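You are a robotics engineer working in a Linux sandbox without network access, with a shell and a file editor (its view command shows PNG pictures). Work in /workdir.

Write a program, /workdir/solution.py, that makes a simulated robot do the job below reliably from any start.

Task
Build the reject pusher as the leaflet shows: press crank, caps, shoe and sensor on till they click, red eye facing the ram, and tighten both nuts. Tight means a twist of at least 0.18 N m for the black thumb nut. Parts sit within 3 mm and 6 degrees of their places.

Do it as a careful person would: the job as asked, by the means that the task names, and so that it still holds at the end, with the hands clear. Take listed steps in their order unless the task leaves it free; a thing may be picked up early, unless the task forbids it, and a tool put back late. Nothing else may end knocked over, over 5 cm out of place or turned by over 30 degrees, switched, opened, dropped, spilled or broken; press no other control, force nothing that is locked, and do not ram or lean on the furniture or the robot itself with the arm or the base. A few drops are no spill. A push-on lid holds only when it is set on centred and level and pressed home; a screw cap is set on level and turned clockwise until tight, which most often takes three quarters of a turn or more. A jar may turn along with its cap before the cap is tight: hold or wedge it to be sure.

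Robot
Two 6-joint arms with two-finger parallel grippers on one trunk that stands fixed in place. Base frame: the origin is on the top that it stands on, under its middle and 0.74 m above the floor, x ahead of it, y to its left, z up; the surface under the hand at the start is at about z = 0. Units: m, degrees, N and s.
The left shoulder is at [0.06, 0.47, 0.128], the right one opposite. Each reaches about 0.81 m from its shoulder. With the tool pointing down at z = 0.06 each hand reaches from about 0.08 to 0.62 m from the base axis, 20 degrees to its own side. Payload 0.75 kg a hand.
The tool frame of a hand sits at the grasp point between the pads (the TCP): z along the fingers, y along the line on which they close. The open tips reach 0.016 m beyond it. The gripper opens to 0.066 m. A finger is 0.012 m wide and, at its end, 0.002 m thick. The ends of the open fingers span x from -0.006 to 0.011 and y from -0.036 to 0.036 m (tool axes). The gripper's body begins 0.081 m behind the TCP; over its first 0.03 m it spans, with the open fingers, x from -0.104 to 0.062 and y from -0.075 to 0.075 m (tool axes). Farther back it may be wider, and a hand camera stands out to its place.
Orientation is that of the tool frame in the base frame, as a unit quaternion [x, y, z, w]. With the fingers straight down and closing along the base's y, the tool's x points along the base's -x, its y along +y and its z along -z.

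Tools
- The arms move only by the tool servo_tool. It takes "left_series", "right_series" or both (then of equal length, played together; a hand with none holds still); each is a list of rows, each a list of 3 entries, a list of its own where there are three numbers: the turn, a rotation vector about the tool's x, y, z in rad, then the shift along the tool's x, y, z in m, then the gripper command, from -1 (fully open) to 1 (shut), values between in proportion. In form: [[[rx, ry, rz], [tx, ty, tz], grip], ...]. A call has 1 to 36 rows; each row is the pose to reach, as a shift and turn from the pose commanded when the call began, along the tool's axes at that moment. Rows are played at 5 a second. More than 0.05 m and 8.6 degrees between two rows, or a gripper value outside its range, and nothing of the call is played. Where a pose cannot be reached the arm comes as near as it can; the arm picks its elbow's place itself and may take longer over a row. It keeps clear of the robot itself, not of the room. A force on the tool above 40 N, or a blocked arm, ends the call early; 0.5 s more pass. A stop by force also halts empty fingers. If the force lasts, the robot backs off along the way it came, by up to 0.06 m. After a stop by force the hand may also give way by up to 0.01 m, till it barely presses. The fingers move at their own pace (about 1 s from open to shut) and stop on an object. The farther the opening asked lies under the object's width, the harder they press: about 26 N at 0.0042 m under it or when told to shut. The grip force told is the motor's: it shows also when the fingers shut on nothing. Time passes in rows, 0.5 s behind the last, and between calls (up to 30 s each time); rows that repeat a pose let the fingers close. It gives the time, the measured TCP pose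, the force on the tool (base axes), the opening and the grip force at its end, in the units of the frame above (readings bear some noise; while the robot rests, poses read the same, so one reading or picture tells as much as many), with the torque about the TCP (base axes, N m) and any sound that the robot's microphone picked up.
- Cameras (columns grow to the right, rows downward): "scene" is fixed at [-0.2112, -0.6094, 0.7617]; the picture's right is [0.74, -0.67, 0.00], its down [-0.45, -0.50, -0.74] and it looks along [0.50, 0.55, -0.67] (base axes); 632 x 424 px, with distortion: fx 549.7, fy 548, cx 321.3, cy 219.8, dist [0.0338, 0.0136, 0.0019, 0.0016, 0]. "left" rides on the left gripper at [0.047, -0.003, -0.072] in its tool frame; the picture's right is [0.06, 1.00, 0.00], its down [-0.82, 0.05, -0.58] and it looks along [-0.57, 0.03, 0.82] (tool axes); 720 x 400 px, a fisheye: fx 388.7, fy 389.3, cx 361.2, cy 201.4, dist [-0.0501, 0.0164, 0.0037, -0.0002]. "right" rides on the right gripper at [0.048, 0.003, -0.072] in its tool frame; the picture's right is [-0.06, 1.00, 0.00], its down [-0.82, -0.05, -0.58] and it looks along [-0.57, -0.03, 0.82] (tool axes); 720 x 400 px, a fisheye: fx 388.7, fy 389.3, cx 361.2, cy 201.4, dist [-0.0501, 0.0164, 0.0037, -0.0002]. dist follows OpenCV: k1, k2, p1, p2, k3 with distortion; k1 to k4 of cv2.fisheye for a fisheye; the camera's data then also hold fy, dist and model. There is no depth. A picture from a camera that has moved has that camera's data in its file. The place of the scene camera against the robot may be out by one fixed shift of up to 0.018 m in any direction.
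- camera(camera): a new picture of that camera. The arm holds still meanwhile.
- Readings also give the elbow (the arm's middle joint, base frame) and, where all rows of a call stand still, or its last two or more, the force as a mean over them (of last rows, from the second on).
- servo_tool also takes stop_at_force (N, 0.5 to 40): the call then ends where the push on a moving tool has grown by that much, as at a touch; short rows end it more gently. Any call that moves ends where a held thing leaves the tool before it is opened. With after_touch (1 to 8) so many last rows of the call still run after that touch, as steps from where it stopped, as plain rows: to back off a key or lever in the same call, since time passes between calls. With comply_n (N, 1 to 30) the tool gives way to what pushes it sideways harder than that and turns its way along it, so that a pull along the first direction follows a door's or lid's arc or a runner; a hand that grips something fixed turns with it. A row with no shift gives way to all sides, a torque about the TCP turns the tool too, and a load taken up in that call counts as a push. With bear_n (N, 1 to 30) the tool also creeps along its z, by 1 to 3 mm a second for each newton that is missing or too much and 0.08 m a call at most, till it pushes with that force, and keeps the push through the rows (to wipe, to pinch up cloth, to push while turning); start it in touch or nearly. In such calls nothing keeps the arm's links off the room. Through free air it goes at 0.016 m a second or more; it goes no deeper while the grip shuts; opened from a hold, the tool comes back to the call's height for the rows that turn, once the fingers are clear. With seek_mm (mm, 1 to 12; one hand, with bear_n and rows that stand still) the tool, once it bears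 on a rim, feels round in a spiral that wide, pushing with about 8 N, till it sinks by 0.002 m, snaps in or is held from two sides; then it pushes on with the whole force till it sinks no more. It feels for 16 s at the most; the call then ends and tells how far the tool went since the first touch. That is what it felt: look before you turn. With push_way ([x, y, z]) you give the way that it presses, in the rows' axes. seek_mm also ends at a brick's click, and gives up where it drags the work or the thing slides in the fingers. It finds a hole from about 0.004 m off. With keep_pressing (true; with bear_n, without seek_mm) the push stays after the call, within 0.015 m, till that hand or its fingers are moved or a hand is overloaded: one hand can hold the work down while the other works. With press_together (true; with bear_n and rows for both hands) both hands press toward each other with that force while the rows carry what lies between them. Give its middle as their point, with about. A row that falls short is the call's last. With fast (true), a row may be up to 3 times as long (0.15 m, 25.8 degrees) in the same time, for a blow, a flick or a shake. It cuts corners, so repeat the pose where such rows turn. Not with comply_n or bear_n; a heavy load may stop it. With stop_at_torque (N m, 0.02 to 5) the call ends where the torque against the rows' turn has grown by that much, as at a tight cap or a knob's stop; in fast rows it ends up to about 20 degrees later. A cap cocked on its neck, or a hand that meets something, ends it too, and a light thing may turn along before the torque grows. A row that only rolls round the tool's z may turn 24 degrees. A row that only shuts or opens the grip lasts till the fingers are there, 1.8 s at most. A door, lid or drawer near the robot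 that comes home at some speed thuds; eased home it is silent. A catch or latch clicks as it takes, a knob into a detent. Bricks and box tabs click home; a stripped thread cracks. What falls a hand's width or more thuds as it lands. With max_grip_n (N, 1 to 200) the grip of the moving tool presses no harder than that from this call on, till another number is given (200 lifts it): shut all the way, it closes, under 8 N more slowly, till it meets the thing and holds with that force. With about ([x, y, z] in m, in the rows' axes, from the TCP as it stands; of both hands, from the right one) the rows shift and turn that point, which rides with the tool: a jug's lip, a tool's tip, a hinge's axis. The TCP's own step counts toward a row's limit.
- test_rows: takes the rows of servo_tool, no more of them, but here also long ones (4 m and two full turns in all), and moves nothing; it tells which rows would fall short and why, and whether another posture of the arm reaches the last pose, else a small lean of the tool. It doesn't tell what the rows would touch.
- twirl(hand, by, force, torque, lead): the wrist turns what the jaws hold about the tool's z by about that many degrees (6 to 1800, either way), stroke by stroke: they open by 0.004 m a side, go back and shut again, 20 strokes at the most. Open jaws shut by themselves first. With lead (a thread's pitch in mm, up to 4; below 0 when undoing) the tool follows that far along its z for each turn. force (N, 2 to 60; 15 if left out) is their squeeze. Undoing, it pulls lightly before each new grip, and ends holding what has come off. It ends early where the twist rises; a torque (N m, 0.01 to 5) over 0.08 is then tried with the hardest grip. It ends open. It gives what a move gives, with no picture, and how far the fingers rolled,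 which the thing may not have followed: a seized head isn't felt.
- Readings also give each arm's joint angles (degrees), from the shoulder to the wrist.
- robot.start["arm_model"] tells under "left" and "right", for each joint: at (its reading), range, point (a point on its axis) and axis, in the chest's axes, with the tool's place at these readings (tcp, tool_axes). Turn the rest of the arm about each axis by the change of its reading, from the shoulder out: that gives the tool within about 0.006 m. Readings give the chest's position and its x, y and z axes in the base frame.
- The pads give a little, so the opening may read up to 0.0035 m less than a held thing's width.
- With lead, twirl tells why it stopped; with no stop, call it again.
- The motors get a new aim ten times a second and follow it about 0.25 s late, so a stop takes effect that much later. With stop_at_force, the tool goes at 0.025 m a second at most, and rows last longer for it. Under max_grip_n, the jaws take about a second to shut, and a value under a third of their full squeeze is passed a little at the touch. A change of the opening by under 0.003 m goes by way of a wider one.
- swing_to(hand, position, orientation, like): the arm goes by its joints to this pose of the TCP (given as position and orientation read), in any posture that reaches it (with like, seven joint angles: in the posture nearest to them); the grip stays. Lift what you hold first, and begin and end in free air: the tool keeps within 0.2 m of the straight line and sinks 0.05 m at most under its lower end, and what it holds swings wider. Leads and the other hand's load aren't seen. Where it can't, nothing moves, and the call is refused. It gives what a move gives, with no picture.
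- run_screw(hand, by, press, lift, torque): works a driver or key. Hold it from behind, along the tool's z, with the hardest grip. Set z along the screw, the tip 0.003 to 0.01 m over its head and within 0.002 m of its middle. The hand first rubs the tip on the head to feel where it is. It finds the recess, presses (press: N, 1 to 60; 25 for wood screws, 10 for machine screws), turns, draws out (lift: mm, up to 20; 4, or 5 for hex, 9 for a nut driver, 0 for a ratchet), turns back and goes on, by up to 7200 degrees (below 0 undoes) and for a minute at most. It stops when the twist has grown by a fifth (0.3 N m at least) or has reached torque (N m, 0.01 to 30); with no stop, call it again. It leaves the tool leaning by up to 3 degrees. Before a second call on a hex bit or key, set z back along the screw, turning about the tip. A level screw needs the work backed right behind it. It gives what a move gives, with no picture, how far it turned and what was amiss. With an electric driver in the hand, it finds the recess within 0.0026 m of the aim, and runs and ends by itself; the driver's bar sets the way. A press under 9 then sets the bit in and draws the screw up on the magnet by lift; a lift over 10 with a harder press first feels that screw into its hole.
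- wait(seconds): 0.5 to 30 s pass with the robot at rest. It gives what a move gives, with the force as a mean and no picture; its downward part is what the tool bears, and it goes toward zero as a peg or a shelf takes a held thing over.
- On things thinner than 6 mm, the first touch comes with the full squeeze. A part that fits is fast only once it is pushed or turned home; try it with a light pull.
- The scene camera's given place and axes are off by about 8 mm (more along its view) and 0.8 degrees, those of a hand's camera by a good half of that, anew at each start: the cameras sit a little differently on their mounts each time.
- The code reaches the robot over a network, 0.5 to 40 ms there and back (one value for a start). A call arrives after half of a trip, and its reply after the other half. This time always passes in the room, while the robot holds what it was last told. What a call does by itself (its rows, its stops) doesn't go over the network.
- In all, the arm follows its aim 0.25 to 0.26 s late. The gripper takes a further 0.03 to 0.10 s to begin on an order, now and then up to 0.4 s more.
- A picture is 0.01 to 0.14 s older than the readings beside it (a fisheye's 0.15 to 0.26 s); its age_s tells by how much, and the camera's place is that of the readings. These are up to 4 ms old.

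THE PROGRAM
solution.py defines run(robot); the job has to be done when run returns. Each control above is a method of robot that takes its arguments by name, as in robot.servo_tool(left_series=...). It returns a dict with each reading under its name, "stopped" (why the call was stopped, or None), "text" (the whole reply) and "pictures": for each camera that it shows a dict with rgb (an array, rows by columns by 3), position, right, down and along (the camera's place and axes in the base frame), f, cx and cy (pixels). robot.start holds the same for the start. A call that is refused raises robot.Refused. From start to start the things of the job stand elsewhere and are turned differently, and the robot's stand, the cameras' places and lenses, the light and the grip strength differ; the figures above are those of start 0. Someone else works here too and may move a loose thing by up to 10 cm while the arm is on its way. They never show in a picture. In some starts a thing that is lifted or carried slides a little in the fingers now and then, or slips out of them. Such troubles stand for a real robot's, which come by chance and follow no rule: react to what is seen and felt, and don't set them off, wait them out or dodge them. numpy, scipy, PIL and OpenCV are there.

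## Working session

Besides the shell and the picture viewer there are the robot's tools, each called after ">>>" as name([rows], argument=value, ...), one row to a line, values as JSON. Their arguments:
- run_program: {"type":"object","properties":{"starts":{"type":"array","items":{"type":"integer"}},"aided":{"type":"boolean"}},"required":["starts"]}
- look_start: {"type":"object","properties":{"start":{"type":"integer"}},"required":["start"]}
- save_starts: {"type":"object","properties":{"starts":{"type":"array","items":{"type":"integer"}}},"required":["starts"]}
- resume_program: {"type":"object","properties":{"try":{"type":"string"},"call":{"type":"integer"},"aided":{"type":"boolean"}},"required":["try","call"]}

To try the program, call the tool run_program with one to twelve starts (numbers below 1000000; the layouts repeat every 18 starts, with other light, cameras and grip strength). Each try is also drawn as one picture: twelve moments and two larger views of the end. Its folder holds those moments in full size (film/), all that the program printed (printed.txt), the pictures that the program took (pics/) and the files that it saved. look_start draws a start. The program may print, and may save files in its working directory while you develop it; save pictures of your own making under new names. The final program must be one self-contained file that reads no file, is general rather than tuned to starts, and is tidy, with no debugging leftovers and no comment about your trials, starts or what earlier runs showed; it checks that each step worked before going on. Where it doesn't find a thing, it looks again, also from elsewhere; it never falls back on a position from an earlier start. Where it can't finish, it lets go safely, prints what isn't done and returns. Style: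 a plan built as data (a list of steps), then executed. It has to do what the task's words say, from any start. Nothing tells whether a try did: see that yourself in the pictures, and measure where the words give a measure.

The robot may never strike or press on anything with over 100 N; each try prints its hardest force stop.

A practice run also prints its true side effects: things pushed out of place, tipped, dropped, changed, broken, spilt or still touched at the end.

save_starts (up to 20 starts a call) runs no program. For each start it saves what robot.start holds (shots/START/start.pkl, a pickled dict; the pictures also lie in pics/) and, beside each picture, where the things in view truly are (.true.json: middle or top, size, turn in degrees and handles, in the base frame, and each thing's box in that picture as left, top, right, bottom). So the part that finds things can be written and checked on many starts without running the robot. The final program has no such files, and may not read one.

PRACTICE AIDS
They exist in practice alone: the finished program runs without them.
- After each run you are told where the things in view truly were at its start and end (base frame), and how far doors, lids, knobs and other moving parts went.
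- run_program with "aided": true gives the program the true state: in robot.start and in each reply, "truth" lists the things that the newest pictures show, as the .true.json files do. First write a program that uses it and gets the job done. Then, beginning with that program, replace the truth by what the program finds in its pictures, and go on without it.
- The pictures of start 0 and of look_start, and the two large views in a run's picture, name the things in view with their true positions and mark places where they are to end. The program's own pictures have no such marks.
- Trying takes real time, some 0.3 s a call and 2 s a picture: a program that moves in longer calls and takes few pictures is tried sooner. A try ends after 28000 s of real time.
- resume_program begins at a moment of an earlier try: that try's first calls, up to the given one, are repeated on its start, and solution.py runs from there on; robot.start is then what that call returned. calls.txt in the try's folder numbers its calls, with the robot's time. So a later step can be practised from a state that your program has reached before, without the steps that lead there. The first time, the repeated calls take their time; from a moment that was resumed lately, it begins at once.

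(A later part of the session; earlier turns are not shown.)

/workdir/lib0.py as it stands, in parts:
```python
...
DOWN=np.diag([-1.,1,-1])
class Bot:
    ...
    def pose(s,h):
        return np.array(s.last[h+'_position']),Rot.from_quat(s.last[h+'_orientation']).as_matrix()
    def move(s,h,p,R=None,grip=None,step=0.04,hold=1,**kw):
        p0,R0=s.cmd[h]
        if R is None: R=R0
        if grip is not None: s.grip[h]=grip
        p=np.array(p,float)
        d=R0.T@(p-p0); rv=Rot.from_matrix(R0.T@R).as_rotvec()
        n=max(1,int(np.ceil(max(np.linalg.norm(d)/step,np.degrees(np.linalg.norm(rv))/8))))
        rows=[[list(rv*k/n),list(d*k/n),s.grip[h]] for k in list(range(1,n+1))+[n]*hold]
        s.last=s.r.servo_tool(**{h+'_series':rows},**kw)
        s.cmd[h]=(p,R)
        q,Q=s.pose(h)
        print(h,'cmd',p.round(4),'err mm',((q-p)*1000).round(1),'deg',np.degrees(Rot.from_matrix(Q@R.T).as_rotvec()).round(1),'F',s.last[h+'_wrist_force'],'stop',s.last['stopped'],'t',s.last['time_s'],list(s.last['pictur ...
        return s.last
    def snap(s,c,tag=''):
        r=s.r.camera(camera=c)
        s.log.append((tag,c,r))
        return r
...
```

View /workdir/v/a.png

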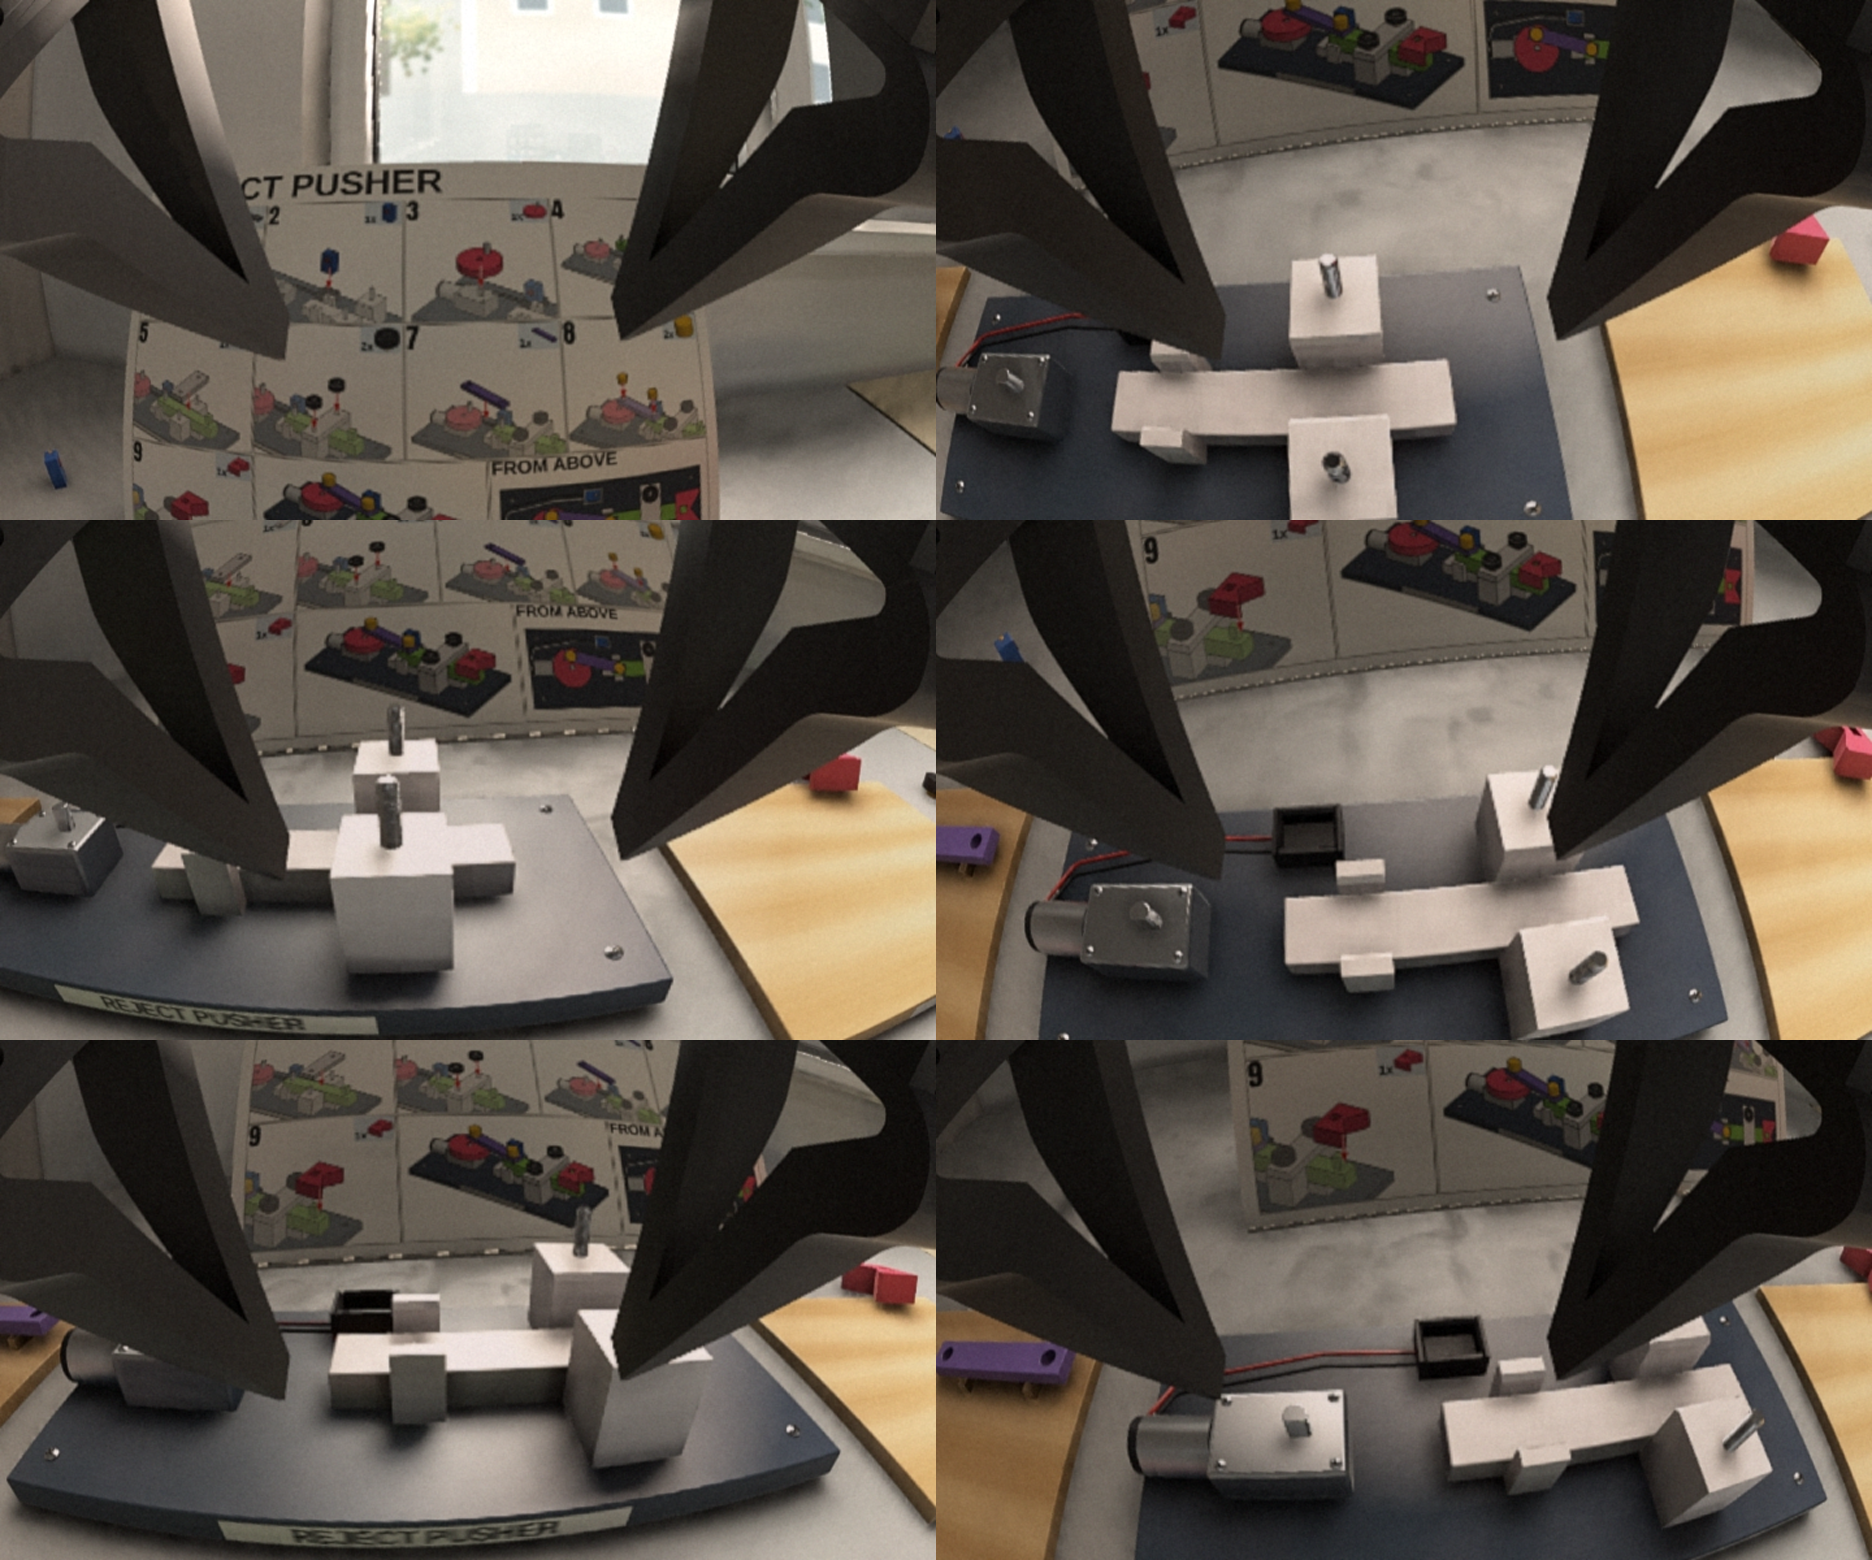

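View /workdir/v/b.png

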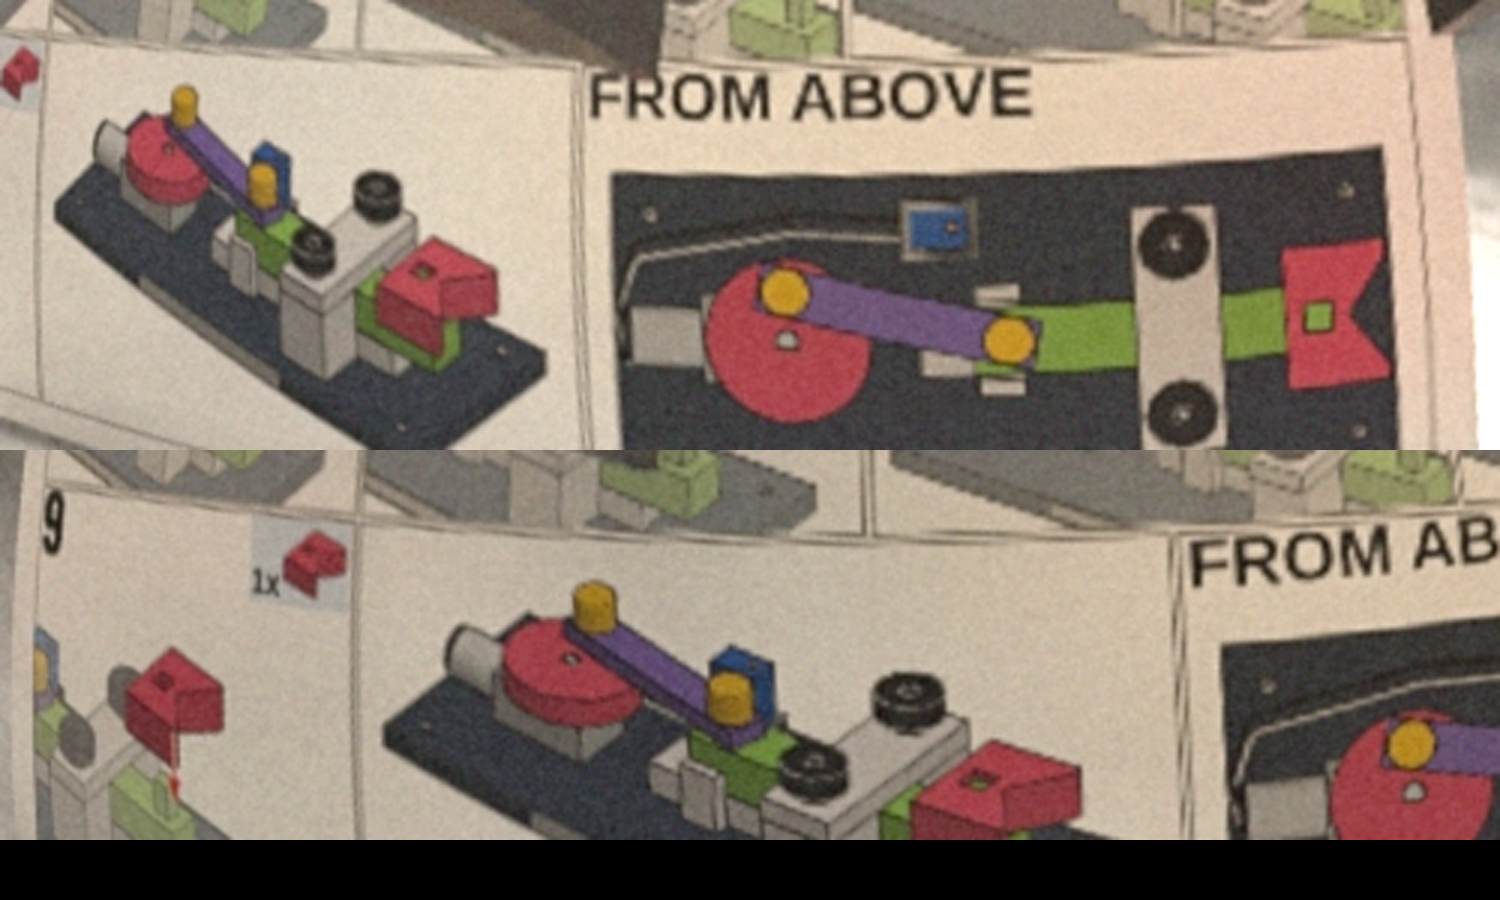

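```bash
cd /workdir; cat > kin0.py <<'E'
UP=np.hypot(0.3,0.05955); KINK=np.arctan2(0.05955,0.3); FORE=0.3; HAND=0.1997
def rz(a): c,s=np.cos(a),np.sin(a); return np.array([[c,-s,0],[s,c,0],[0,0,1]])
def ry(a): c,s=np.cos(a),np.sin(a); return np.array([[c,0,s],[0,1,0],[-s,0,c]])
def fk(h,q):
    sh=np.array([0.06,0.47 if h=='left' else -0.47,0.128])
    R=rz(q[0])@ry(q[1]); p=sh+R@[0.05955,0,0.3]
    R=R@ry(q[2]); p=p+R@[0,0,FORE]
    R=R@rz(q[3])@ry(q[4])@rz(q[5])
    return p+R[:,2]*HAND,R
def ik(h,p,R):
    sh=np.array([0.06,0.47 if h=='left' else -0.47,0.128])
    w=np.array(p)-R[:,2]*HAND-sh
    a=np.arctan2(w[1],w[0]); d=np.linalg.norm(w)
    e=np.arccos(np.clip((d*d-UP**2-FORE**2)/(2*UP*FORE),-1,1))
    u=np.arctan2(np.hypot(w[0],w[1]),w[2])-np.arctan2(FORE*np.sin(e),UP+FORE*np.cos(e))
    q=[a,u-KINK,e+KINK]
    W=(rz(a)@ry(q[1]+q[2])).T@R
    return np.array(q+[np.arctan2(W[1,2],W[0,2]),np.arccos(W[2,2]),np.arctan2(W[2,1],-W[2,0])])
def joints(r,h):
    q=np.radians(np.array(r[h+'_joint angles'])[[0,1,3,4,5,6]])
    return q*([-1,1,1,-1,1,-1] if h=='left' else 1)
E
cat lib0.py kin0.py > t.py; cat >> t.py <<'E'
for s in range(0,18,3):
    r=pickle.load(open(f'shots/{s}/start.pkl','rb'))
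    for h in ('left','right'):
        p=np.array(r[h+'_position']);R=Rot.from_quat(r[h+'_orientation']).as_matrix()
        m=r['arm_model'][h]
        q=np.radians(np.array(m['at'])[[0,1,3,4,5,6]])*([-1,1,1,-1,1,-1] if h=='left' else 1)
        print(h,p,np.degrees(ik(h,p,R)-joints(r,h)).round(2),((fk(h,q)[0]-m['tcp']-[0,0,.128])*1000).round(2),((fk(h,q)[0]-p)*1000).round(2),r['chest position'])
        c=r['pictures'][h]
        print('    ',(R.T@(c['position']-p)).round(4),(R.T@np.array([c['right'],c['down'],c['along']]).T).T.round(3).ravel())
E
python3 t.py
cat lib0.py kin0.py > solution.py; cat >> solution.py <<'E'
def run(robot):
    b=Bot(robot); t0=time.time()
    h='right'
    print(robot.test_rows(right_series=[[[0,0,0],[0,0,0.01],-1],[[0,0,0],[0,0.9,0.01],-1]])['text'])
    b.move('left',[0.3,0.4,0.25],DOWN)
    b.move(h,[0.28,-0.05,0.14],DOWN)
    q0=ik(h,*b.cmd[h])
    out=[]
    for a in list(np.arange(0,3.1,.5))+list(np.arange(2.5,-3.1,-.5))+list(np.arange(-2.5,0.1,.5))+[0,0,0.1,0.2,0.3,0.4]:
        q=q0+np.radians(a)*np.array([1,1,-1,1,1,1])
        r=b.move(h,*fk(h,q),hold=0)
        out.append((a,np.degrees(ik(h,*b.pose(h))-q0).round(2),np.degrees(joints(r,h)-q0).round(2),r[h+'_wrist_force'],r[h+'_torque']))
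    for o in out: print(*o)
    print('real',time.time()-t0,time.time())
    for k in range(3):
        b.last=robot.wait(seconds=2); print(np.degrees(ik(h,*b.pose(h))-q0).round(2))
    print('real',time.time()-t0)
    for k in range(3): b.snap('right')
    print('real',time.time()-t0)
    print(b.last['text'])
E
```

```text
left [0.3198 0.1532 0.2204] [-0.06  0.01  0.08  0.03 -0.11 -0.04] [-0.06 -0.02 -0.06] [-0.06  0.08  0.14] [-0.0001, 0.0001, 0.128]
     [ 0.0472 -0.0031 -0.0722] [ 0.059  0.998 -0.    -0.817  0.048 -0.574 -0.573  0.034  0.819]
right [ 0.3255 -0.1394  0.22  ] [ 0.03 -0.02 -0.04 -0.   -0.01  0.02] [-0.04 -0.07  0.  ] [-0.24 -0.17 -0.1 ] [-0.0001, 0.0001, 0.128]
     [ 0.0478  0.0028 -0.072 ] [-0.062  0.998 -0.    -0.817 -0.051 -0.575 -0.574 -0.036  0.818]
left [0.3262 0.1395 0.2203] [ 0.08 -0.01 -0.01 -0.07 -0.03 -0.01] [-0.09  0.01  0.03] [-0.19  0.01  0.03] [-0.0001, 0.0001, 0.1281]
     [ 0.0472 -0.0031 -0.0718] [ 0.06   0.998 -0.001 -0.816  0.049 -0.576 -0.575  0.036  0.817]
right [ 0.3352 -0.114   0.22  ] [ 0.03 -0.1   0.11 -0.08 -0.14  0.01] [-0.1  -0.03 -0.02] [ 0.1   0.07 -0.02] [-0.0001, 0.0001, 0.1281]
     [ 0.0474  0.003  -0.0722] [-0.06   0.998  0.    -0.817 -0.049 -0.574 -0.573 -0.035  0.819]
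left [0.2891 0.2061 0.302 ] [-0.   -0.02  0.04  0.12 -0.06  0.03] [-0.11  0.08  0.03] [-0.31 -0.32  0.13] [0.0001, -0.0, 0.1278]
     [ 0.0473 -0.0033 -0.0722] [ 0.06   0.998  0.002 -0.817  0.05  -0.575 -0.574  0.033  0.818]
right [ 0.2901 -0.0049  0.2186] [-0.06  0.11 -0.14  0.11  0.05  0.07] [-0.06 -0.04  0.01] [ 0.04 -0.24 -0.09] [0.0001, -0.0, 0.1278]
     [ 0.0478  0.0027 -0.0721] [-0.06   0.998  0.001 -0.815 -0.048 -0.578 -0.577 -0.035  0.816]
left [0.3229 0.1467 0.2207] [-0.03 -0.09  0.14  0.09 -0.19 -0.12] [-0.06 -0.01 -0.09] [-0.06 -0.01  0.01] [-0.0001, 0.0, 0.128]
     [ 0.0477 -0.0025 -0.0721] [ 0.059  0.998 -0.001 -0.818  0.048 -0.574 -0.573  0.034  0.819]
right [ 0.2763 -0.0879  0.2798] [ 0.   -0.01  0.   -0.14 -0.03  0.08] [-0.09 -0.07 -0.01] [-0.09 -0.17 -0.01] [-0.0001, 0.0, 0.128]
     [ 0.0473  0.0026 -0.0721] [-0.061  0.998 -0.001 -0.817 -0.05  -0.574 -0.573 -0.035  0.819]
left [0.3163 0.274  0.3091] [-0.05  0.02  0.03  0.07  0.03 -0.01] [-0.11  0.01  0.07] [-0.01  0.11  0.07] [0.0, 0.0, 0.1283]
     [ 0.0477 -0.0033 -0.0721] [ 0.062  0.998  0.    -0.816  0.051 -0.576 -0.575  0.036  0.818]
right [ 0.3461 -0.0749  0.2197] [-0.02  0.05 -0.08  0.04  0.06  0.08] [-0.03 -0.    0.06] [ 0.07 -0.3   0.16] [0.0, 0.0, 0.1283]
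     [ 0.0476  0.0031 -0.0722] [-0.059  0.998  0.001 -0.815 -0.047 -0.577 -0.576 -0.034  0.817]
left [0.3137 0.1652 0.2466] [-0.04 -0.04  0.15  0.13 -0.13 -0.04] [-0.09  0.01  0.01] [-0.09 -0.19  0.01] [-0.0001, 0.0, 0.1281]
     [ 0.0473 -0.0023 -0.0721] [ 0.061  0.998 -0.    -0.817  0.05  -0.574 -0.573  0.035  0.819]
right [ 0.2834 -0.0603  0.2402] [-0.01  0.08 -0.1   0.02  0.05  0.09] [-0.06  0.01  0.04] [-0.06 -0.19  0.24] [-0.0001, 0.0, 0.1281]
     [ 0.0475  0.0026 -0.0721] [-0.058  0.998 -0.001 -0.816 -0.048 -0.575 -0.575 -0.033  0.818]
```

>>> run_program(starts=[0,1])

```text
start 0: the program ran to its end; ended at 34 s after 40 calls; force stops 0; side effects: none; picture: runs/003_start0/film.png
truly, at the start (base frame, m): pusher base with its motor middle [0.269, 0.033, 0.034], turned -88.0 degrees; green ram middle [0.109, 0.065, 0.018], turned 118.0 degrees; purple link middle [0.304, 0.274, 0.019], turned -90.0 degrees; white bridge middle [0.117, -0.091, 0.005], turned -14.0 degrees; pink crank disc middle [0.116, 0.207, 0.014], turned -122.0 degrees; yellow pin cap middle [0.163, -0.266, 0.007], turned -100.0 degrees; yellow pin cap middle [0.182, -0.311, 0.015], turned -156.0 degrees; black thumb nut middle [0.44, -0.316, 0.008], turned 43.0 degrees; black thumb nut middle [0.333, -0.421, 0.008], turned -17.0 degrees; pink pusher shoe middle [0.355, -0.284, 0.017], turned 80.0 degrees; blue sensor middle [0.461, 0.298, 0.016], turned 47.0 degrees; right parts board of the reject pusher middle [0.263, -0.246, 0.004], turned -90.0 degrees; leaflet middle [0.528, -0.041, 0.133], turned -82.0 degrees; left parts board of the reject pusher middle [0.264, 0.322, 0.008], turned -90.0 degrees
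truly, at the end (base frame, m): pusher base with its motor middle [0.269, 0.033, 0.034], turned -88.0 degrees; green ram middle [0.109, 0.065, 0.018], turned 118.0 degrees; purple link middle [0.304, 0.274, 0.019], turned -90.0 degrees; white bridge middle [0.117, -0.091, 0.005], turned -14.0 degrees; pink crank disc middle [0.116, 0.207, 0.014], turned -122.0 degrees; yellow pin cap middle [0.163, -0.266, 0.007], turned -100.0 degrees; yellow pin cap middle [0.182, -0.311, 0.015], turned -156.0 degrees; black thumb nut middle [0.44, -0.316, 0.008], turned 43.0 degrees; black thumb nut middle [0.333, -0.421, 0.008], turned -17.0 degrees; pink pusher shoe middle [0.355, -0.284, 0.017], turned 80.0 degrees; blue sensor middle [0.461, 0.298, 0.016], turned 47.0 degrees; right parts board of the reject pusher middle [0.263, -0.246, 0.004], turned -90.0 degrees; leaflet middle [0.528, -0.041, 0.133], turned -82.0 degrees; left parts board of the reject pusher middle [0.264, 0.322, 0.008], turned -90.0 degrees
 -2.51 -2.65] [10.0, 18.3, 3.7] [-0.26, 0.3, -0.01]
-2.5 [-2.71 -1.41  2.39 -2.76 -2.44 -2.51] [-2.65 -1.43  2.44 -2.7  -2.51 -2.55] [3.4, 4.0, -3.7] [0.22, -0.2, 0.06]
-2.0 [-2.15 -1.48  2.51 -2.27 -2.19 -2.14] [-2.15 -1.43  2.44 -2.2  -2.11 -2.25] [-3.6, -8.5, -7.3] [0.3, -0.24, 0.05]
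-1.5 [-1.61 -1.53  2.47 -1.76 -2.04 -1.57] [-1.65 -1.43  2.34 -1.7  -1.91 -1.75] [-4.6, -11.7, -7.4] [0.29, -0.29, 0.09]
-1.0 [-1.01 -1.45  1.41 -1.51 -1.04 -1.15] [-1.05 -1.43  1.44 -1.5  -1.11 -1.15] [-7.4, -15.8, -5.8] [0.25, -0.22, 0.04]
-0.5 [-0.57 -1.16  1.03 -1.01 -0.68 -0.67] [-0.45 -1.13  1.04 -1.1  -0.61 -0.65] [-7.7, -16.8, -5.2] [0.28, -0.24, 0.01]
0.0 [-0.13 -0.8   0.8  -0.3  -0.41 -0.43] [-0.15 -0.73  0.74 -0.3  -0.31 -0.35] [-7.7, -16.7, -5.0] [0.17, -0.22, 0.04]
0 [-0.08 -0.72  0.72 -0.3  -0.42 -0.38] [-0.05 -0.73  0.64 -0.3  -0.31 -0.35] [-8.7, -16.6, -5.4] [0.26, -0.26, 0.05]
0 [-0.09 -0.67  0.62 -0.3  -0.37 -0.39] [-0.05 -0.63  0.64 -0.3  -0.31 -0.35] [-6.8, -15.0, -5.4] [0.26, -0.23, 0.02]
0.1 [-0.07 -0.45  0.22 -0.1   0.18  0.05] [-0.05 -0.53  0.24 -0.1   0.09  0.05] [-8.3, -16.7, -5.3] [0.25, -0.22, 0.03]
0.2 [ 0.04 -0.42  0.18 -0.1   0.18  0.29] [ 0.05 -0.43  0.24  0.    0.19  0.25] [-5.0, -9.8, -1.6] [-0.06, -0.05, 0.05]
0.3 [ 0.23 -0.47  0.23 -0.05  0.09  0.58] [ 0.25 -0.43  0.24  0.    0.19  0.45] [-6.4, -12.2, -2.2] [0.03, -0.13, 0.02]
0.4 [ 0.31 -0.45  0.19 -0.05  0.1   0.66] [ 0.35 -0.43  0.14  0.    0.19  0.55] [-2.5, -7.8, 0.3] [-0.21, 0.02, 0.09]
real 13.113574743270874 1797990481.9260755
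[ 0.33 -0.43  0.22 -0.05  0.05  0.56]
[ 0.35 -0.38  0.18 -0.05  0.05  0.59]
[ 0.38 -0.35  0.16 -0.05  0.03  0.61]
real 15.975172758102417
real 18.204335927963257
time_s: 33.8
left_position: [0.2996, 0.4007, 0.2478]
left_orientation: [-0.002, 1.0, -0.003, -0.004]
left_wrist_force: [2.7, -1.2, -0.7]
left_mean force: [3.16, -1.18, -0.01]
left_torque: [-0.03, -0.02, 0.03]
left_gripper_width: 0.066
left_gripper_force: 0.0
left_joint angles: [15.8, -20.4, 0.0, 107.1, 0.4, 93.7, 16.0]
left_elbow: [0.0131, 0.4829, 0.4302]
right_position: [0.277, -0.0494, 0.142]
right_orientation: [0.002, 1.0, 0.001, 0.001]
right_wrist_force: [-3.8, -4.7, 0.5]
right_mean force: [-2.62, -5.82, 0.51]
right_torque: [-0.13, 0.02, 0.02]
right_gripper_width: 0.066
right_gripper_force: 0.0
right_joint angles: [62.7, 23.7, 0.0, 73.4, 0.0, 82.8, 62.9]
right_elbow: [0.1399, -0.314, 0.3791]
chest position: [-0.0001, 0.0001, 0.128]
chest axes: [[1.0, 0.0, 0.0], [0.0, 1.0, 0.0], [0.0, 0.0, 1.0]]

start 1: the program ran to its end; ended at 34 s after 40 calls; force stops 0; side effects: none; picture: runs/003_start1/film.png
truly, at the start (base frame, m): pusher base with its motor middle [0.226, -0.003, 0.034], turned -87.0 degrees; green ram middle [0.118, 0.27, 0.023], turned 128.0 degrees; purple link middle [0.277, 0.243, 0.019], turned -98.0 degrees; white bridge middle [0.352, 0.022, 0.005], turned 143.0 degrees; pink crank disc middle [0.364, 0.269, 0.014], turned -120.0 degrees; yellow pin cap middle [0.175, -0.19, 0.015], turned 40.0 degrees; yellow pin cap middle [0.267, -0.414, 0.007], turned 20.0 degrees; black thumb nut middle [0.317, -0.414, 0.012], turned 5.0 degrees; black thumb nut middle [0.371, -0.215, 0.008], turned 83.0 degrees; pink pusher shoe middle [0.188, -0.367, 0.018],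 turned 134.0 degrees; blue sensor middle [0.229, 0.341, 0.024], turned -61.0 degrees; left parts board of the reject pusher middle [0.243, 0.295, 0.008], turned -98.0 degrees; leaflet middle [0.539, -0.084, 0.133], turned -97.0 degrees; right parts board of the reject pusher middle [0.252, -0.29, 0.004], turned -94.0 degrees
truly, at the end (base frame, m): pusher base with its motor middle [0.226, -0.003, 0.034], turned -87.0 degrees; green ram middle [0.118, 0.27, 0.023], turned 128.0 degrees; purple link middle [0.277, 0.243, 0.019], turned -98.0 degrees; white bridge middle [0.352, 0.022, 0.005], turned 143.0 degrees; pink crank disc middle [0.364, 0.269, 0.014], turned -120.0 degrees; yellow pin cap middle [0.175, -0.19, 0.015], turned 40.0 degrees; yellow pin cap middle [0.267, -0.414, 0.007], turned 20.0 degrees; black thumb nut middle [0.317, -0.414, 0.012], turned 5.0 degrees; black thumb nut middle [0.371, -0.215, 0.008], turned 83.0 degrees; pink pusher shoe middle [0.188, -0.367, 0.018], turned 134.0 degrees; blue sensor middle [0.229, 0.341, 0.024], turned -61.0 degrees; leaflet middle [0.539, -0.084, 0.133], turned -97.0 degrees; left parts board of the reject pusher middle [0.243, 0.295, 0.008], turned -98.0 degrees; right parts board of the reject pusher middle [0.252, -0.29, 0.004], turned -94.0 degrees
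2.34 -2.9  -2.41 -2.95] [7.5, 14.1, 0.2] [0.01, 0.09, -0.01]
-2.5 [-2.57 -1.28  2.47 -2.78 -2.4  -2.81] [-2.55 -1.33  2.54 -2.7  -2.41 -2.85] [3.5, 4.8, -3.4] [0.16, -0.21, 0.04]
-2.0 [-2.07 -1.28  2.44 -2.43 -2.26 -1.92] [-2.15 -1.33  2.44 -2.3  -2.31 -1.95] [-1.1, -1.3, -5.0] [0.17, -0.22, 0.04]
-1.5 [-1.56 -1.34  2.36 -1.88 -1.93 -1.5 ] [-1.55 -1.33  2.34 -1.9  -1.91 -1.55] [-3.2, -6.1, -6.1] [0.21, -0.21, 0.03]
-1.0 [-1.14 -1.29  1.58 -1.26 -1.11 -1.31] [-1.15 -1.33  1.64 -1.3  -1.11 -1.25] [-6.0, -11.1, -5.3] [0.17, -0.23, 0.03]
-0.5 [-0.71 -1.27  1.12 -0.59 -0.68 -0.87] [-0.75 -1.23  1.04 -0.6  -0.51 -0.95] [-7.4, -14.8, -4.1] [0.17, -0.22, 0.03]
0.0 [-0.17 -0.85  0.78 -0.25 -0.44 -0.02] [-0.15 -0.83  0.74 -0.3  -0.41  0.05] [-6.6, -15.5, -3.7] [0.24, -0.21, 0.02]
0 [-0.12 -0.83  0.7  -0.25 -0.39  0.03] [-0.05 -0.83  0.64 -0.3  -0.31  0.05] [-7.0, -13.7, -4.5] [0.21, -0.2, -0.01]
0 [-0.11 -0.81  0.67 -0.25 -0.38  0.04] [-0.05 -0.83  0.64 -0.3  -0.31  0.05] [-6.7, -12.7, -3.9] [0.21, -0.21, 0.0]
0.1 [-0.01 -0.63  0.5  -0.2  -0.23  0.13] [-0.05 -0.63  0.44 -0.1  -0.21  0.05] [-6.7, -14.4, -4.1] [0.2, -0.21, 0.02]
0.2 [ 0.1  -0.57  0.31 -0.2  -0.1   0.24] [ 0.05 -0.53  0.24 -0.1  -0.01  0.05] [-7.9, -14.7, -3.7] [0.17, -0.15, 0.03]
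0.3 [ 0.08 -0.37 -0.04  0.11  0.21  0.07] [ 0.15 -0.33 -0.16  0.1   0.29  0.05] [-7.3, -16.3, -4.4] [0.21, -0.18, 0.05]
0.4 [ 0.25 -0.36 -0.07  0.11  0.22  0.23] [ 0.25 -0.33 -0.16  0.1   0.29  0.25] [-5.3, -11.6, -2.7] [0.15, -0.19, 0.07]
real 13.313912630081177 1797990482.137564
[ 0.28 -0.29 -0.17  0.11  0.26  0.27]
[ 0.31 -0.27 -0.2   0.11  0.27  0.3 ]
[ 0.33 -0.25 -0.24  0.11  0.29  0.32]
real 16.171063661575317
real 18.503268003463745
time_s: 33.6
left_position: [0.2988, 0.4003, 0.2507]
left_orientation: [-0.001, 1.0, -0.004, -0.004]
left_wrist_force: [1.9, -0.9, -0.6]
left_mean force: [2.91, -1.13, 0.17]
left_torque: [0.04, -0.05, 0.0]
left_gripper_width: 0.066
left_gripper_force: 0.0
left_joint angles: [15.7, -20.5, 0.0, 106.6, 0.6, 94.3, 15.8]
left_elbow: [0.012, 0.483, 0.4301]
right_position: [0.2772, -0.0486, 0.1433]
right_orientation: [0.0, 1.0, 0.002, 0.0]
right_wrist_force: [-2.9, -7.4, -0.9]
right_mean force: [-3.2, -7.6, -1.28]
right_torque: [0.12, -0.12, 0.05]
right_gripper_width: 0.066
right_gripper_force: 0.1
right_joint angles: [62.7, 23.8, 0.0, 72.9, 0.1, 83.1, 62.6]
right_elbow: [0.141, -0.3139, 0.3779]
chest position: [-0.0, -0.0001, 0.128]
chest axes: [[1.0, 0.0, 0.0], [0.0, 1.0, 0.0], [0.0, 0.0, 1.0]]
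```

```bash
cd /workdir; ls runs; for d in runs/00[34]*; do grep -v "^right cmd" $d/printed.txt | head -44; done
```

```text
002_start0
003_start0
003_start1
right hand would fall short: row 2 (row 2: the arm is stretched; short by 0.767 m and 0.0 degrees; no clear posture reaches the last pose from here)
left cmd [0.3  0.4  0.25] err mm [ 1.8 -0.9 -3.2] deg [-0.3  0.5  0. ] F [8.7, -4.6, 2.7] stop None t 2.2 []
0.0 [ 0.11 -0.5   0.45 -0.21  0.2   0.48] [ 0.15 -0.53  0.44 -0.2   0.19  0.35] [-7.1, -15.0, -3.8] [-0.23, 0.23, 0.02]
0.5 [ 0.59 -0.09  0.05 -0.    0.3   0.93] [ 0.65 -0.13  0.04  0.    0.29  0.85] [-8.2, -16.6, -6.2] [0.22, -0.26, 0.02]
1.0 [ 1.07  0.55 -0.57  0.31  0.68  1.38] [ 1.05  0.57 -0.66  0.4   0.79  1.25] [-8.1, -17.6, -5.7] [0.21, -0.21, 0.01]
1.5 [ 1.49  0.77 -0.78  1.04  1.02  1.71] [ 1.45  0.77 -0.76  1.1   0.99  1.65] [-8.5, -18.1, -5.8] [0.27, -0.23, 0.04]
2.0 [ 2.1   1.51 -1.55  1.27  1.91  2.19] [ 2.05  1.57 -1.56  1.4   1.99  2.15] [-7.7, -17.5, -5.6] [0.28, -0.26, 0.05]
2.5 [ 2.45  1.8  -1.84  2.06  2.14  2.57] [ 2.45  1.77 -1.86  2.1   2.19  2.55] [-7.4, -18.7, -5.8] [0.27, -0.23, 0.04]
3.0 [ 3.04  2.26 -2.32  2.41  2.54  3.25] [ 3.05  2.27 -2.46  2.4   2.69  3.15] [-9.0, -18.3, -6.1] [0.33, -0.25, 0.03]
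2.5 [ 2.82  2.51 -2.61  2.2   2.75  2.94] [ 2.85  2.47 -2.56  2.3   2.79  2.95] [-0.1, -2.3, 1.1] [-0.29, 0.2, -0.01]
2.0 [ 2.38  2.48 -2.57  1.71  2.66  2.55] [ 2.35  2.47 -2.56  1.9   2.69  2.45] [-1.0, -3.4, -0.4] [-0.05, 0.17, -0.01]
1.5 [ 1.76  2.54 -2.07  1.32  1.82  1.95] [ 1.75  2.47 -2.06  1.4   1.79  1.95] [6.5, 15.2, 4.0] [-0.28, 0.29, 0.0]
1.0 [ 1.37  2.48 -1.4   0.74  1.32  1.5 ] [ 1.35  2.47 -1.36  0.8   1.29  1.45] [9.2, 19.5, 2.2] [-0.24, 0.18, -0.08]
0.5 [ 0.68  2.13 -0.97  0.51  0.64  0.84] [ 0.65  2.17 -0.96  0.6   0.69  0.85] [9.3, 18.6, 3.1] [-0.26, 0.21, -0.02]
0.0 [ 0.25  1.62 -0.55 -0.17  0.26  0.51] [ 0.25  1.67 -0.66 -0.1   0.39  0.55] [9.2, 18.5, 3.3] [-0.26, 0.23, -0.04]
-0.5 [-0.46  1.22 -0.12 -0.29 -0.08 -0.65] [-0.45  1.17 -0.06 -0.3  -0.11 -0.65] [9.7, 18.6, 3.0] [-0.27, 0.18, -0.07]
-1.0 [-0.76  0.75  0.2  -0.9  -0.26 -0.87] [-0.75  0.67  0.34 -0.9  -0.41 -0.95] [9.9, 18.4, 3.3] [-0.13, 0.17, -0.06]
-1.5 [-1.25  0.18  0.78 -1.55 -1.03 -1.26] [-1.25  0.17  0.84 -1.6  -1.11 -1.25] [10.5, 18.3, 2.6] [-0.3, 0.2, -0.03]
-2.0 [-1.69 -0.44  1.48 -2.2  -1.61 -1.48] [-1.75 -0.43  1.44 -2.2  -1.51 -1.55] [9.1, 18.1, 3.5] [-0.28, 0.27, -0.04]
-2.5 [-2.33 -0.96  2.05 -2.59 -2.16 -2.16] [-2.35 -0.93  2.04 -2.5  -2.01 -2.25] [9.1, 18.6, 2.1] [-0.24, 0.25, -0.06]
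-3.0 [-2.74 -1.42  2.45 -3.18 -2.47 -2.47] [-2.75 -1.43  2.44 -3.   -2.51 -2.65] [10.0, 18.3, 3.7] [-0.26, 0.3, -0.01]
-2.5 [-2.71 -1.41  2.39 -2.76 -2.44 -2.51] [-2.65 -1.43  2.44 -2.7  -2.51 -2.55] [3.4, 4.0, -3.7] [0.22, -0.2, 0.06]
-2.0 [-2.15 -1.48  2.51 -2.27 -2.19 -2.14] [-2.15 -1.43  2.44 -2.2  -2.11 -2.25] [-3.6, -8.5, -7.3] [0.3, -0.24, 0.05]
-1.5 [-1.61 -1.53  2.47 -1.76 -2.04 -1.57] [-1.65 -1.43  2.34 -1.7  -1.91 -1.75] [-4.6, -11.7, -7.4] [0.29, -0.29, 0.09]
-1.0 [-1.01 -1.45  1.41 -1.51 -1.04 -1.15] [-1.05 -1.43  1.44 -1.5  -1.11 -1.15] [-7.4, -15.8, -5.8] [0.25, -0.22, 0.04]
-0.5 [-0.57 -1.16  1.03 -1.01 -0.68 -0.67] [-0.45 -1.13  1.04 -1.1  -0.61 -0.65] [-7.7, -16.8, -5.2] [0.28, -0.24, 0.01]
0.0 [-0.13 -0.8   0.8  -0.3  -0.41 -0.43] [-0.15 -0.73  0.74 -0.3  -0.31 -0.35] [-7.7, -16.7, -5.0] [0.17, -0.22, 0.04]
0 [-0.08 -0.72  0.72 -0.3  -0.42 -0.38] [-0.05 -0.73  0.64 -0.3  -0.31 -0.35] [-8.7, -16.6, -5.4] [0.26, -0.26, 0.05]
0 [-0.09 -0.67  0.62 -0.3  -0.37 -0.39] [-0.05 -0.63  0.64 -0.3  -0.31 -0.35] [-6.8, -15.0, -5.4] [0.26, -0.23, 0.02]
0.1 [-0.07 -0.45  0.22 -0.1   0.18  0.05] [-0.05 -0.53  0.24 -0.1   0.09  0.05] [-8.3, -16.7, -5.3] [0.25, -0.22, 0.03]
0.2 [ 0.04 -0.42  0.18 -0.1   0.18  0.29] [ 0.05 -0.43  0.24  0.    0.19  0.25] [-5.0, -9.8, -1.6] [-0.06, -0.05, 0.05]
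0.3 [ 0.23 -0.47  0.23 -0.05  0.09  0.58] [ 0.25 -0.43  0.24  0.    0.19  0.45] [-6.4, -12.2, -2.2] [0.03, -0.13, 0.02]
0.4 [ 0.31 -0.45  0.19 -0.05  0.1   0.66] [ 0.35 -0.43  0.14  0.    0.19  0.55] [-2.5, -7.8, 0.3] [-0.21, 0.02, 0.09]
real 13.113574743270874 1797990481.9260755
[ 0.33 -0.43  0.22 -0.05  0.05  0.56]
[ 0.35 -0.38  0.18 -0.05  0.05  0.59]
[ 0.38 -0.35  0.16 -0.05  0.03  0.61]
real 15.975172758102417
real 18.204335927963257
time_s: 33.8
left_position: [0.2996, 0.4007, 0.2478]
left_orientation: [-0.002, 1.0, -0.003, -0.004]
left_wrist_force: [2.7, -1.2, -0.7]
left_mean force: [3.16, -1.18, -0.01]
right hand would fall short: row 2 (row 2: joint 5 at its end (1 is at the shoulder); short by 0.796 m and 0.0 degrees; no clear posture reaches the last pose from here)
left cmd [0.3  0.4  0.25] err mm [ 1.5 -0.7  0.6] deg [-0.2  0.2  0. ] F [10.5, -3.6, 5.3] stop None t 2.2 []
0.0 [-0.   -0.53 -0.31 -0.2   0.22  0.13] [-0.05 -0.53 -0.26 -0.1   0.19  0.05] [1.7, 0.6, 4.9] [-0.19, 0.19, 0.01]
0.5 [ 0.4  -0.21 -0.29  0.16  0.19  0.49] [ 0.45 -0.23 -0.26  0.2   0.09  0.45] [-3.2, -7.5, -0.8] [0.2, -0.24, 0.07]
1.0 [ 0.95  0.29 -0.4   0.62  0.68  0.99] [ 0.95  0.27 -0.36  0.7   0.69  0.85] [-8.1, -14.9, -4.2] [0.23, -0.19, -0.01]
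1.5 [ 1.56  0.55 -0.72  0.94  1.13  1.57] [ 1.55  0.57 -0.76  1.    1.19  1.45] [-7.4, -15.3, -4.7] [0.23, -0.21, 0.03]
2.0 [ 1.92  1.41 -1.9   1.42  2.31  1.89] [ 1.85  1.37 -1.86  1.5   2.19  1.75] [-6.8, -14.9, -3.6] [0.2, -0.18, 0.05]
2.5 [ 2.27  1.54 -1.94  2.15  2.31  2.04] [ 2.25  1.47 -1.86  2.1   2.19  1.95] [-4.3, -10.4, -1.1] [-0.15, -0.03, 0.02]
3.0 [ 2.94  2.16 -2.42  2.51  2.79  3.15] [ 2.95  2.17 -2.46  2.5   2.89  3.15] [-6.6, -15.8, -4.8] [0.21, -0.23, 0.01]
2.5 [ 2.64  2.18 -2.46  2.49  2.82  2.85] [ 2.65  2.27 -2.56  2.5   2.89  2.85] [-1.7, -0.9, 0.8] [-0.2, 0.04, -0.03]
2.0 [ 2.25  2.28 -2.25  1.91  2.13  2.51] [ 2.25  2.27 -2.16  1.9   2.19  2.55] [4.1, 10.2, 4.5] [-0.2, 0.22, -0.03]
1.5 [ 1.79  2.16 -1.73  1.31  1.6   1.75] [ 1.75  2.27 -1.86  1.3   1.69  1.65] [5.3, 11.6, 4.1] [-0.21, 0.18, -0.08]
1.0 [ 1.11  2.16 -1.62  1.29  1.5   1.07] [ 1.15  2.17 -1.66  1.3   1.59  1.05] [5.3, 13.2, 2.9] [-0.24, 0.2, -0.03]
0.5 [ 0.86  2.15 -0.86  0.3   0.65  0.94] [ 0.85  2.17 -0.96  0.4   0.69  0.85] [8.4, 18.9, 2.1] [-0.22, 0.18, -0.06]
0.0 [ 0.28  1.65 -0.41 -0.02  0.3   0.51] [ 0.25  1.67 -0.36  0.    0.29  0.35] [8.5, 17.6, 0.5] [-0.2, 0.19, -0.05]
-0.5 [-0.32  1.32 -0.19 -0.28 -0.1  -0.05] [-0.25  1.37 -0.26 -0.3  -0.01 -0.05] [8.7, 17.7, 1.5] [-0.2, 0.24, -0.05]
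-1.0 [-0.86  0.7   0.47 -0.69 -0.63 -1.1 ] [-0.85  0.67  0.54 -0.7  -0.71 -1.05] [9.6, 17.0, 2.1] [-0.17, 0.23, -0.02]
-1.5 [-1.23  0.16  1.1  -1.51 -1.17 -1.24] [-1.25  0.17  1.04 -1.5  -1.11 -1.25] [9.4, 18.1, 2.9] [-0.19, 0.18, -0.05]
-2.0 [-1.83 -0.48  1.7  -1.94 -1.77 -1.76] [-1.85 -0.43  1.64 -1.8  -1.71 -1.85] [9.0, 17.1, 1.7] [-0.16, 0.24, -0.07]
-2.5 [-2.24 -0.77  1.83 -2.54 -1.97 -2.08] [-2.25 -0.83  1.94 -2.4  -2.01 -2.05] [8.6, 17.0, 2.8] [-0.22, 0.23, -0.06]
-3.0 [-2.81 -1.21  2.33 -2.98 -2.45 -2.91] [-2.85 -1.23  2.34 -2.9  -2.41 -2.95] [7.5, 14.1, 0.2] [0.01, 0.09, -0.01]
-2.5 [-2.57 -1.28  2.47 -2.78 -2.4  -2.81] [-2.55 -1.33  2.54 -2.7  -2.41 -2.85] [3.5, 4.8, -3.4] [0.16, -0.21, 0.04]
-2.0 [-2.07 -1.28  2.44 -2.43 -2.26 -1.92] [-2.15 -1.33  2.44 -2.3  -2.31 -1.95] [-1.1, -1.3, -5.0] [0.17, -0.22, 0.04]
-1.5 [-1.56 -1.34  2.36 -1.88 -1.93 -1.5 ] [-1.55 -1.33  2.34 -1.9  -1.91 -1.55] [-3.2, -6.1, -6.1] [0.21, -0.21, 0.03]
-1.0 [-1.14 -1.29  1.58 -1.26 -1.11 -1.31] [-1.15 -1.33  1.64 -1.3  -1.11 -1.25] [-6.0, -11.1, -5.3] [0.17, -0.23, 0.03]
-0.5 [-0.71 -1.27  1.12 -0.59 -0.68 -0.87] [-0.75 -1.23  1.04 -0.6  -0.51 -0.95] [-7.4, -14.8, -4.1] [0.17, -0.22, 0.03]
0.0 [-0.17 -0.85  0.78 -0.25 -0.44 -0.02] [-0.15 -0.83  0.74 -0.3  -0.41  0.05] [-6.6, -15.5, -3.7] [0.24, -0.21, 0.02]
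0 [-0.12 -0.83  0.7  -0.25 -0.39  0.03] [-0.05 -0.83  0.64 -0.3  -0.31  0.05] [-7.0, -13.7, -4.5] [0.21, -0.2, -0.01]
0 [-0.11 -0.81  0.67 -0.25 -0.38  0.04] [-0.05 -0.83  0.64 -0.3  -0.31  0.05] [-6.7, -12.7, -3.9] [0.21, -0.21, 0.0]
0.1 [-0.01 -0.63  0.5  -0.2  -0.23  0.13] [-0.05 -0.63  0.44 -0.1  -0.21  0.05] [-6.7, -14.4, -4.1] [0.2, -0.21, 0.02]
0.2 [ 0.1  -0.57  0.31 -0.2  -0.1   0.24] [ 0.05 -0.53  0.24 -0.1  -0.01  0.05] [-7.9, -14.7, -3.7] [0.17, -0.15, 0.03]
0.3 [ 0.08 -0.37 -0.04  0.11  0.21  0.07] [ 0.15 -0.33 -0.16  0.1   0.29  0.05] [-7.3, -16.3, -4.4] [0.21, -0.18, 0.05]
0.4 [ 0.25 -0.36 -0.07  0.11  0.22  0.23] [ 0.25 -0.33 -0.16  0.1   0.29  0.25] [-5.3, -11.6, -2.7] [0.15, -0.19, 0.07]
real 13.313912630081177 1797990482.137564
[ 0.28 -0.29 -0.17  0.11  0.26  0.27]
[ 0.31 -0.27 -0.2   0.11  0.27  0.3 ]
[ 0.33 -0.25 -0.24  0.11  0.29  0.32]
real 16.171063661575317
real 18.503268003463745
time_s: 33.6
left_position: [0.2988, 0.4003, 0.2507]
left_orientation: [-0.001, 1.0, -0.004, -0.004]
left_wrist_force: [1.9, -0.9, -0.6]
left_mean force: [2.91, -1.13, 0.17]
```

```bash
cd /workdir; sed -i "s/^        print(h,'cmd'/        s.log.append(('move',h,s.last,p,R)); say(h,'cmd'/" lib0.py; cat >> lib0.py <<'E'
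LOG=open('log.txt','w')
def say(*a): print(*a,file=LOG,flush=True)
def extra(r): return [l for l in r['text'].split('\n') if not l.startswith(('left_','right_','chest','time_s')) and 'joints allow' not in l]
E
cat lib0.py kin0.py > solution.py; cat >> solution.py <<'E'
def run(robot):
    b=Bot(robot); t0=time.time()
    h='right'
    b.move('left',[0.3,0.4,0.25],DOWN)
    b.move(h,[0.25,-0.2,0.14],DOWN,grip=1)
    def call(tag,rows,**kw):
        p0=b.pose(h)[0]; t=b.last['time_s']; t1=time.time()
        r=b.last=robot.servo_tool(right_series=[[[0,0,0],list(DOWN@np.array(d)/1000),1] for d in rows],**kw)
        say(tag,(b.pose(h)[0]*1000).round(1),((b.pose(h)[0]-p0)*1000).round(1),r.get(h+'_mean force',r[h+'_wrist_force']),round(r['time_s']-t,1),round(time.time()-t1,2),r['stopped'] or '',extra(r) or '')
    for k in range(6): call('0.01',[(0,0.01,0)])
    for k in range(6): call('0.2',[(0,0.2,0)])
    for k in range(6): call('0.45',[(0,0.45,0)])
    for k in range(6): call('0.9',[(0,0.9,0)])
    for k in range(8): call('3',[(0,3,0)])
    for k in range(8): call('3x3',[(0,3,0)]*3)
    for k in range(6): call('3c',[(0,3,0)],comply_n=30)
    for k in range(6): call('3s',[(0,3,0)],stop_at_force=30)
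    call('back',[(0,-20*k,-20*k) for k in range(1,6)])
    for k in range(4): call('bear',[(0,0,0)]*2,bear_n=5)
    for k in range(2): call('bear15',[(0,0,0)]*10,bear_n=15)
    call('still',[(0,0,0)]*3)
    for k in range(6): call('up',[(0,0,5)])
    call('down',[(0,0,-5*k) for k in range(1,12)],stop_at_force=15)
    call('still',[(0,0,0)]*3)
    for k in range(8): call('dn',[(0,0,-5)]*3)
    call('up',[(0,0,10*k) for k in range(1,6)])
    call('seek',[(0,0,0)]*3,bear_n=15,seek_mm=3)
    call('up',[(0,0,10*k) for k in range(1,6)])
E
```

```text
(no output)
```

>>> run_program(starts=[0])

```text
start 0: the program ran to its end; ended at 94 s after 81 calls; force stops 1, the hardest at 47 N; side effects: none; picture: runs/004_start0/film.png
truly, at the start (base frame, m): pusher base with its motor middle [0.269, 0.033, 0.034], turned -88.0 degrees; green ram middle [0.109, 0.065, 0.018], turned 118.0 degrees; purple link middle [0.304, 0.274, 0.019], turned -90.0 degrees; white bridge middle [0.117, -0.091, 0.005], turned -14.0 degrees; pink crank disc middle [0.116, 0.207, 0.014], turned -122.0 degrees; yellow pin cap middle [0.163, -0.266, 0.007], turned -100.0 degrees; yellow pin cap middle [0.182, -0.311, 0.015], turned -156.0 degrees; black thumb nut middle [0.44, -0.316, 0.008], turned 43.0 degrees; black thumb nut middle [0.333, -0.421, 0.008], turned -17.0 degrees; pink pusher shoe middle [0.355, -0.284, 0.017], turned 80.0 degrees; blue sensor middle [0.461, 0.298, 0.016], turned 47.0 degrees; right parts board of the reject pusher middle [0.263, -0.246, 0.004], turned -90.0 degrees; leaflet middle [0.528, -0.041, 0.133], turned -82.0 degrees; left parts board of the reject pusher middle [0.264, 0.322, 0.008], turned -90.0 degrees
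truly, at the end (base frame, m): pusher base with its motor middle [0.269, 0.033, 0.034], turned -88.0 degrees; green ram middle [0.109, 0.065, 0.018], turned 118.0 degrees; purple link middle [0.304, 0.274, 0.019], turned -90.0 degrees; white bridge middle [0.117, -0.091, 0.005], turned -14.0 degrees; pink crank disc middle [0.116, 0.207, 0.014], turned -122.0 degrees; yellow pin cap middle [0.163, -0.266, 0.007], turned -100.0 degrees; yellow pin cap middle [0.185, -0.301, 0.015], turned -156.0 degrees; black thumb nut middle [0.44, -0.316, 0.008], turned 43.0 degrees; black thumb nut middle [0.333, -0.421, 0.008], turned -17.0 degrees; pink pusher shoe middle [0.377, -0.273, 0.014], turned 94.0 degrees; blue sensor middle [0.461, 0.298, 0.016], turned 47.0 degrees; right parts board of the reject pusher middle [0.265, -0.237, 0.004], turned -89.0 degrees; left parts board of the reject pusher middle [0.264, 0.322, 0.008], turned -90.0 degrees; leaflet middle [0.528, -0.041, 0.133], turned -82.0 degrees
```

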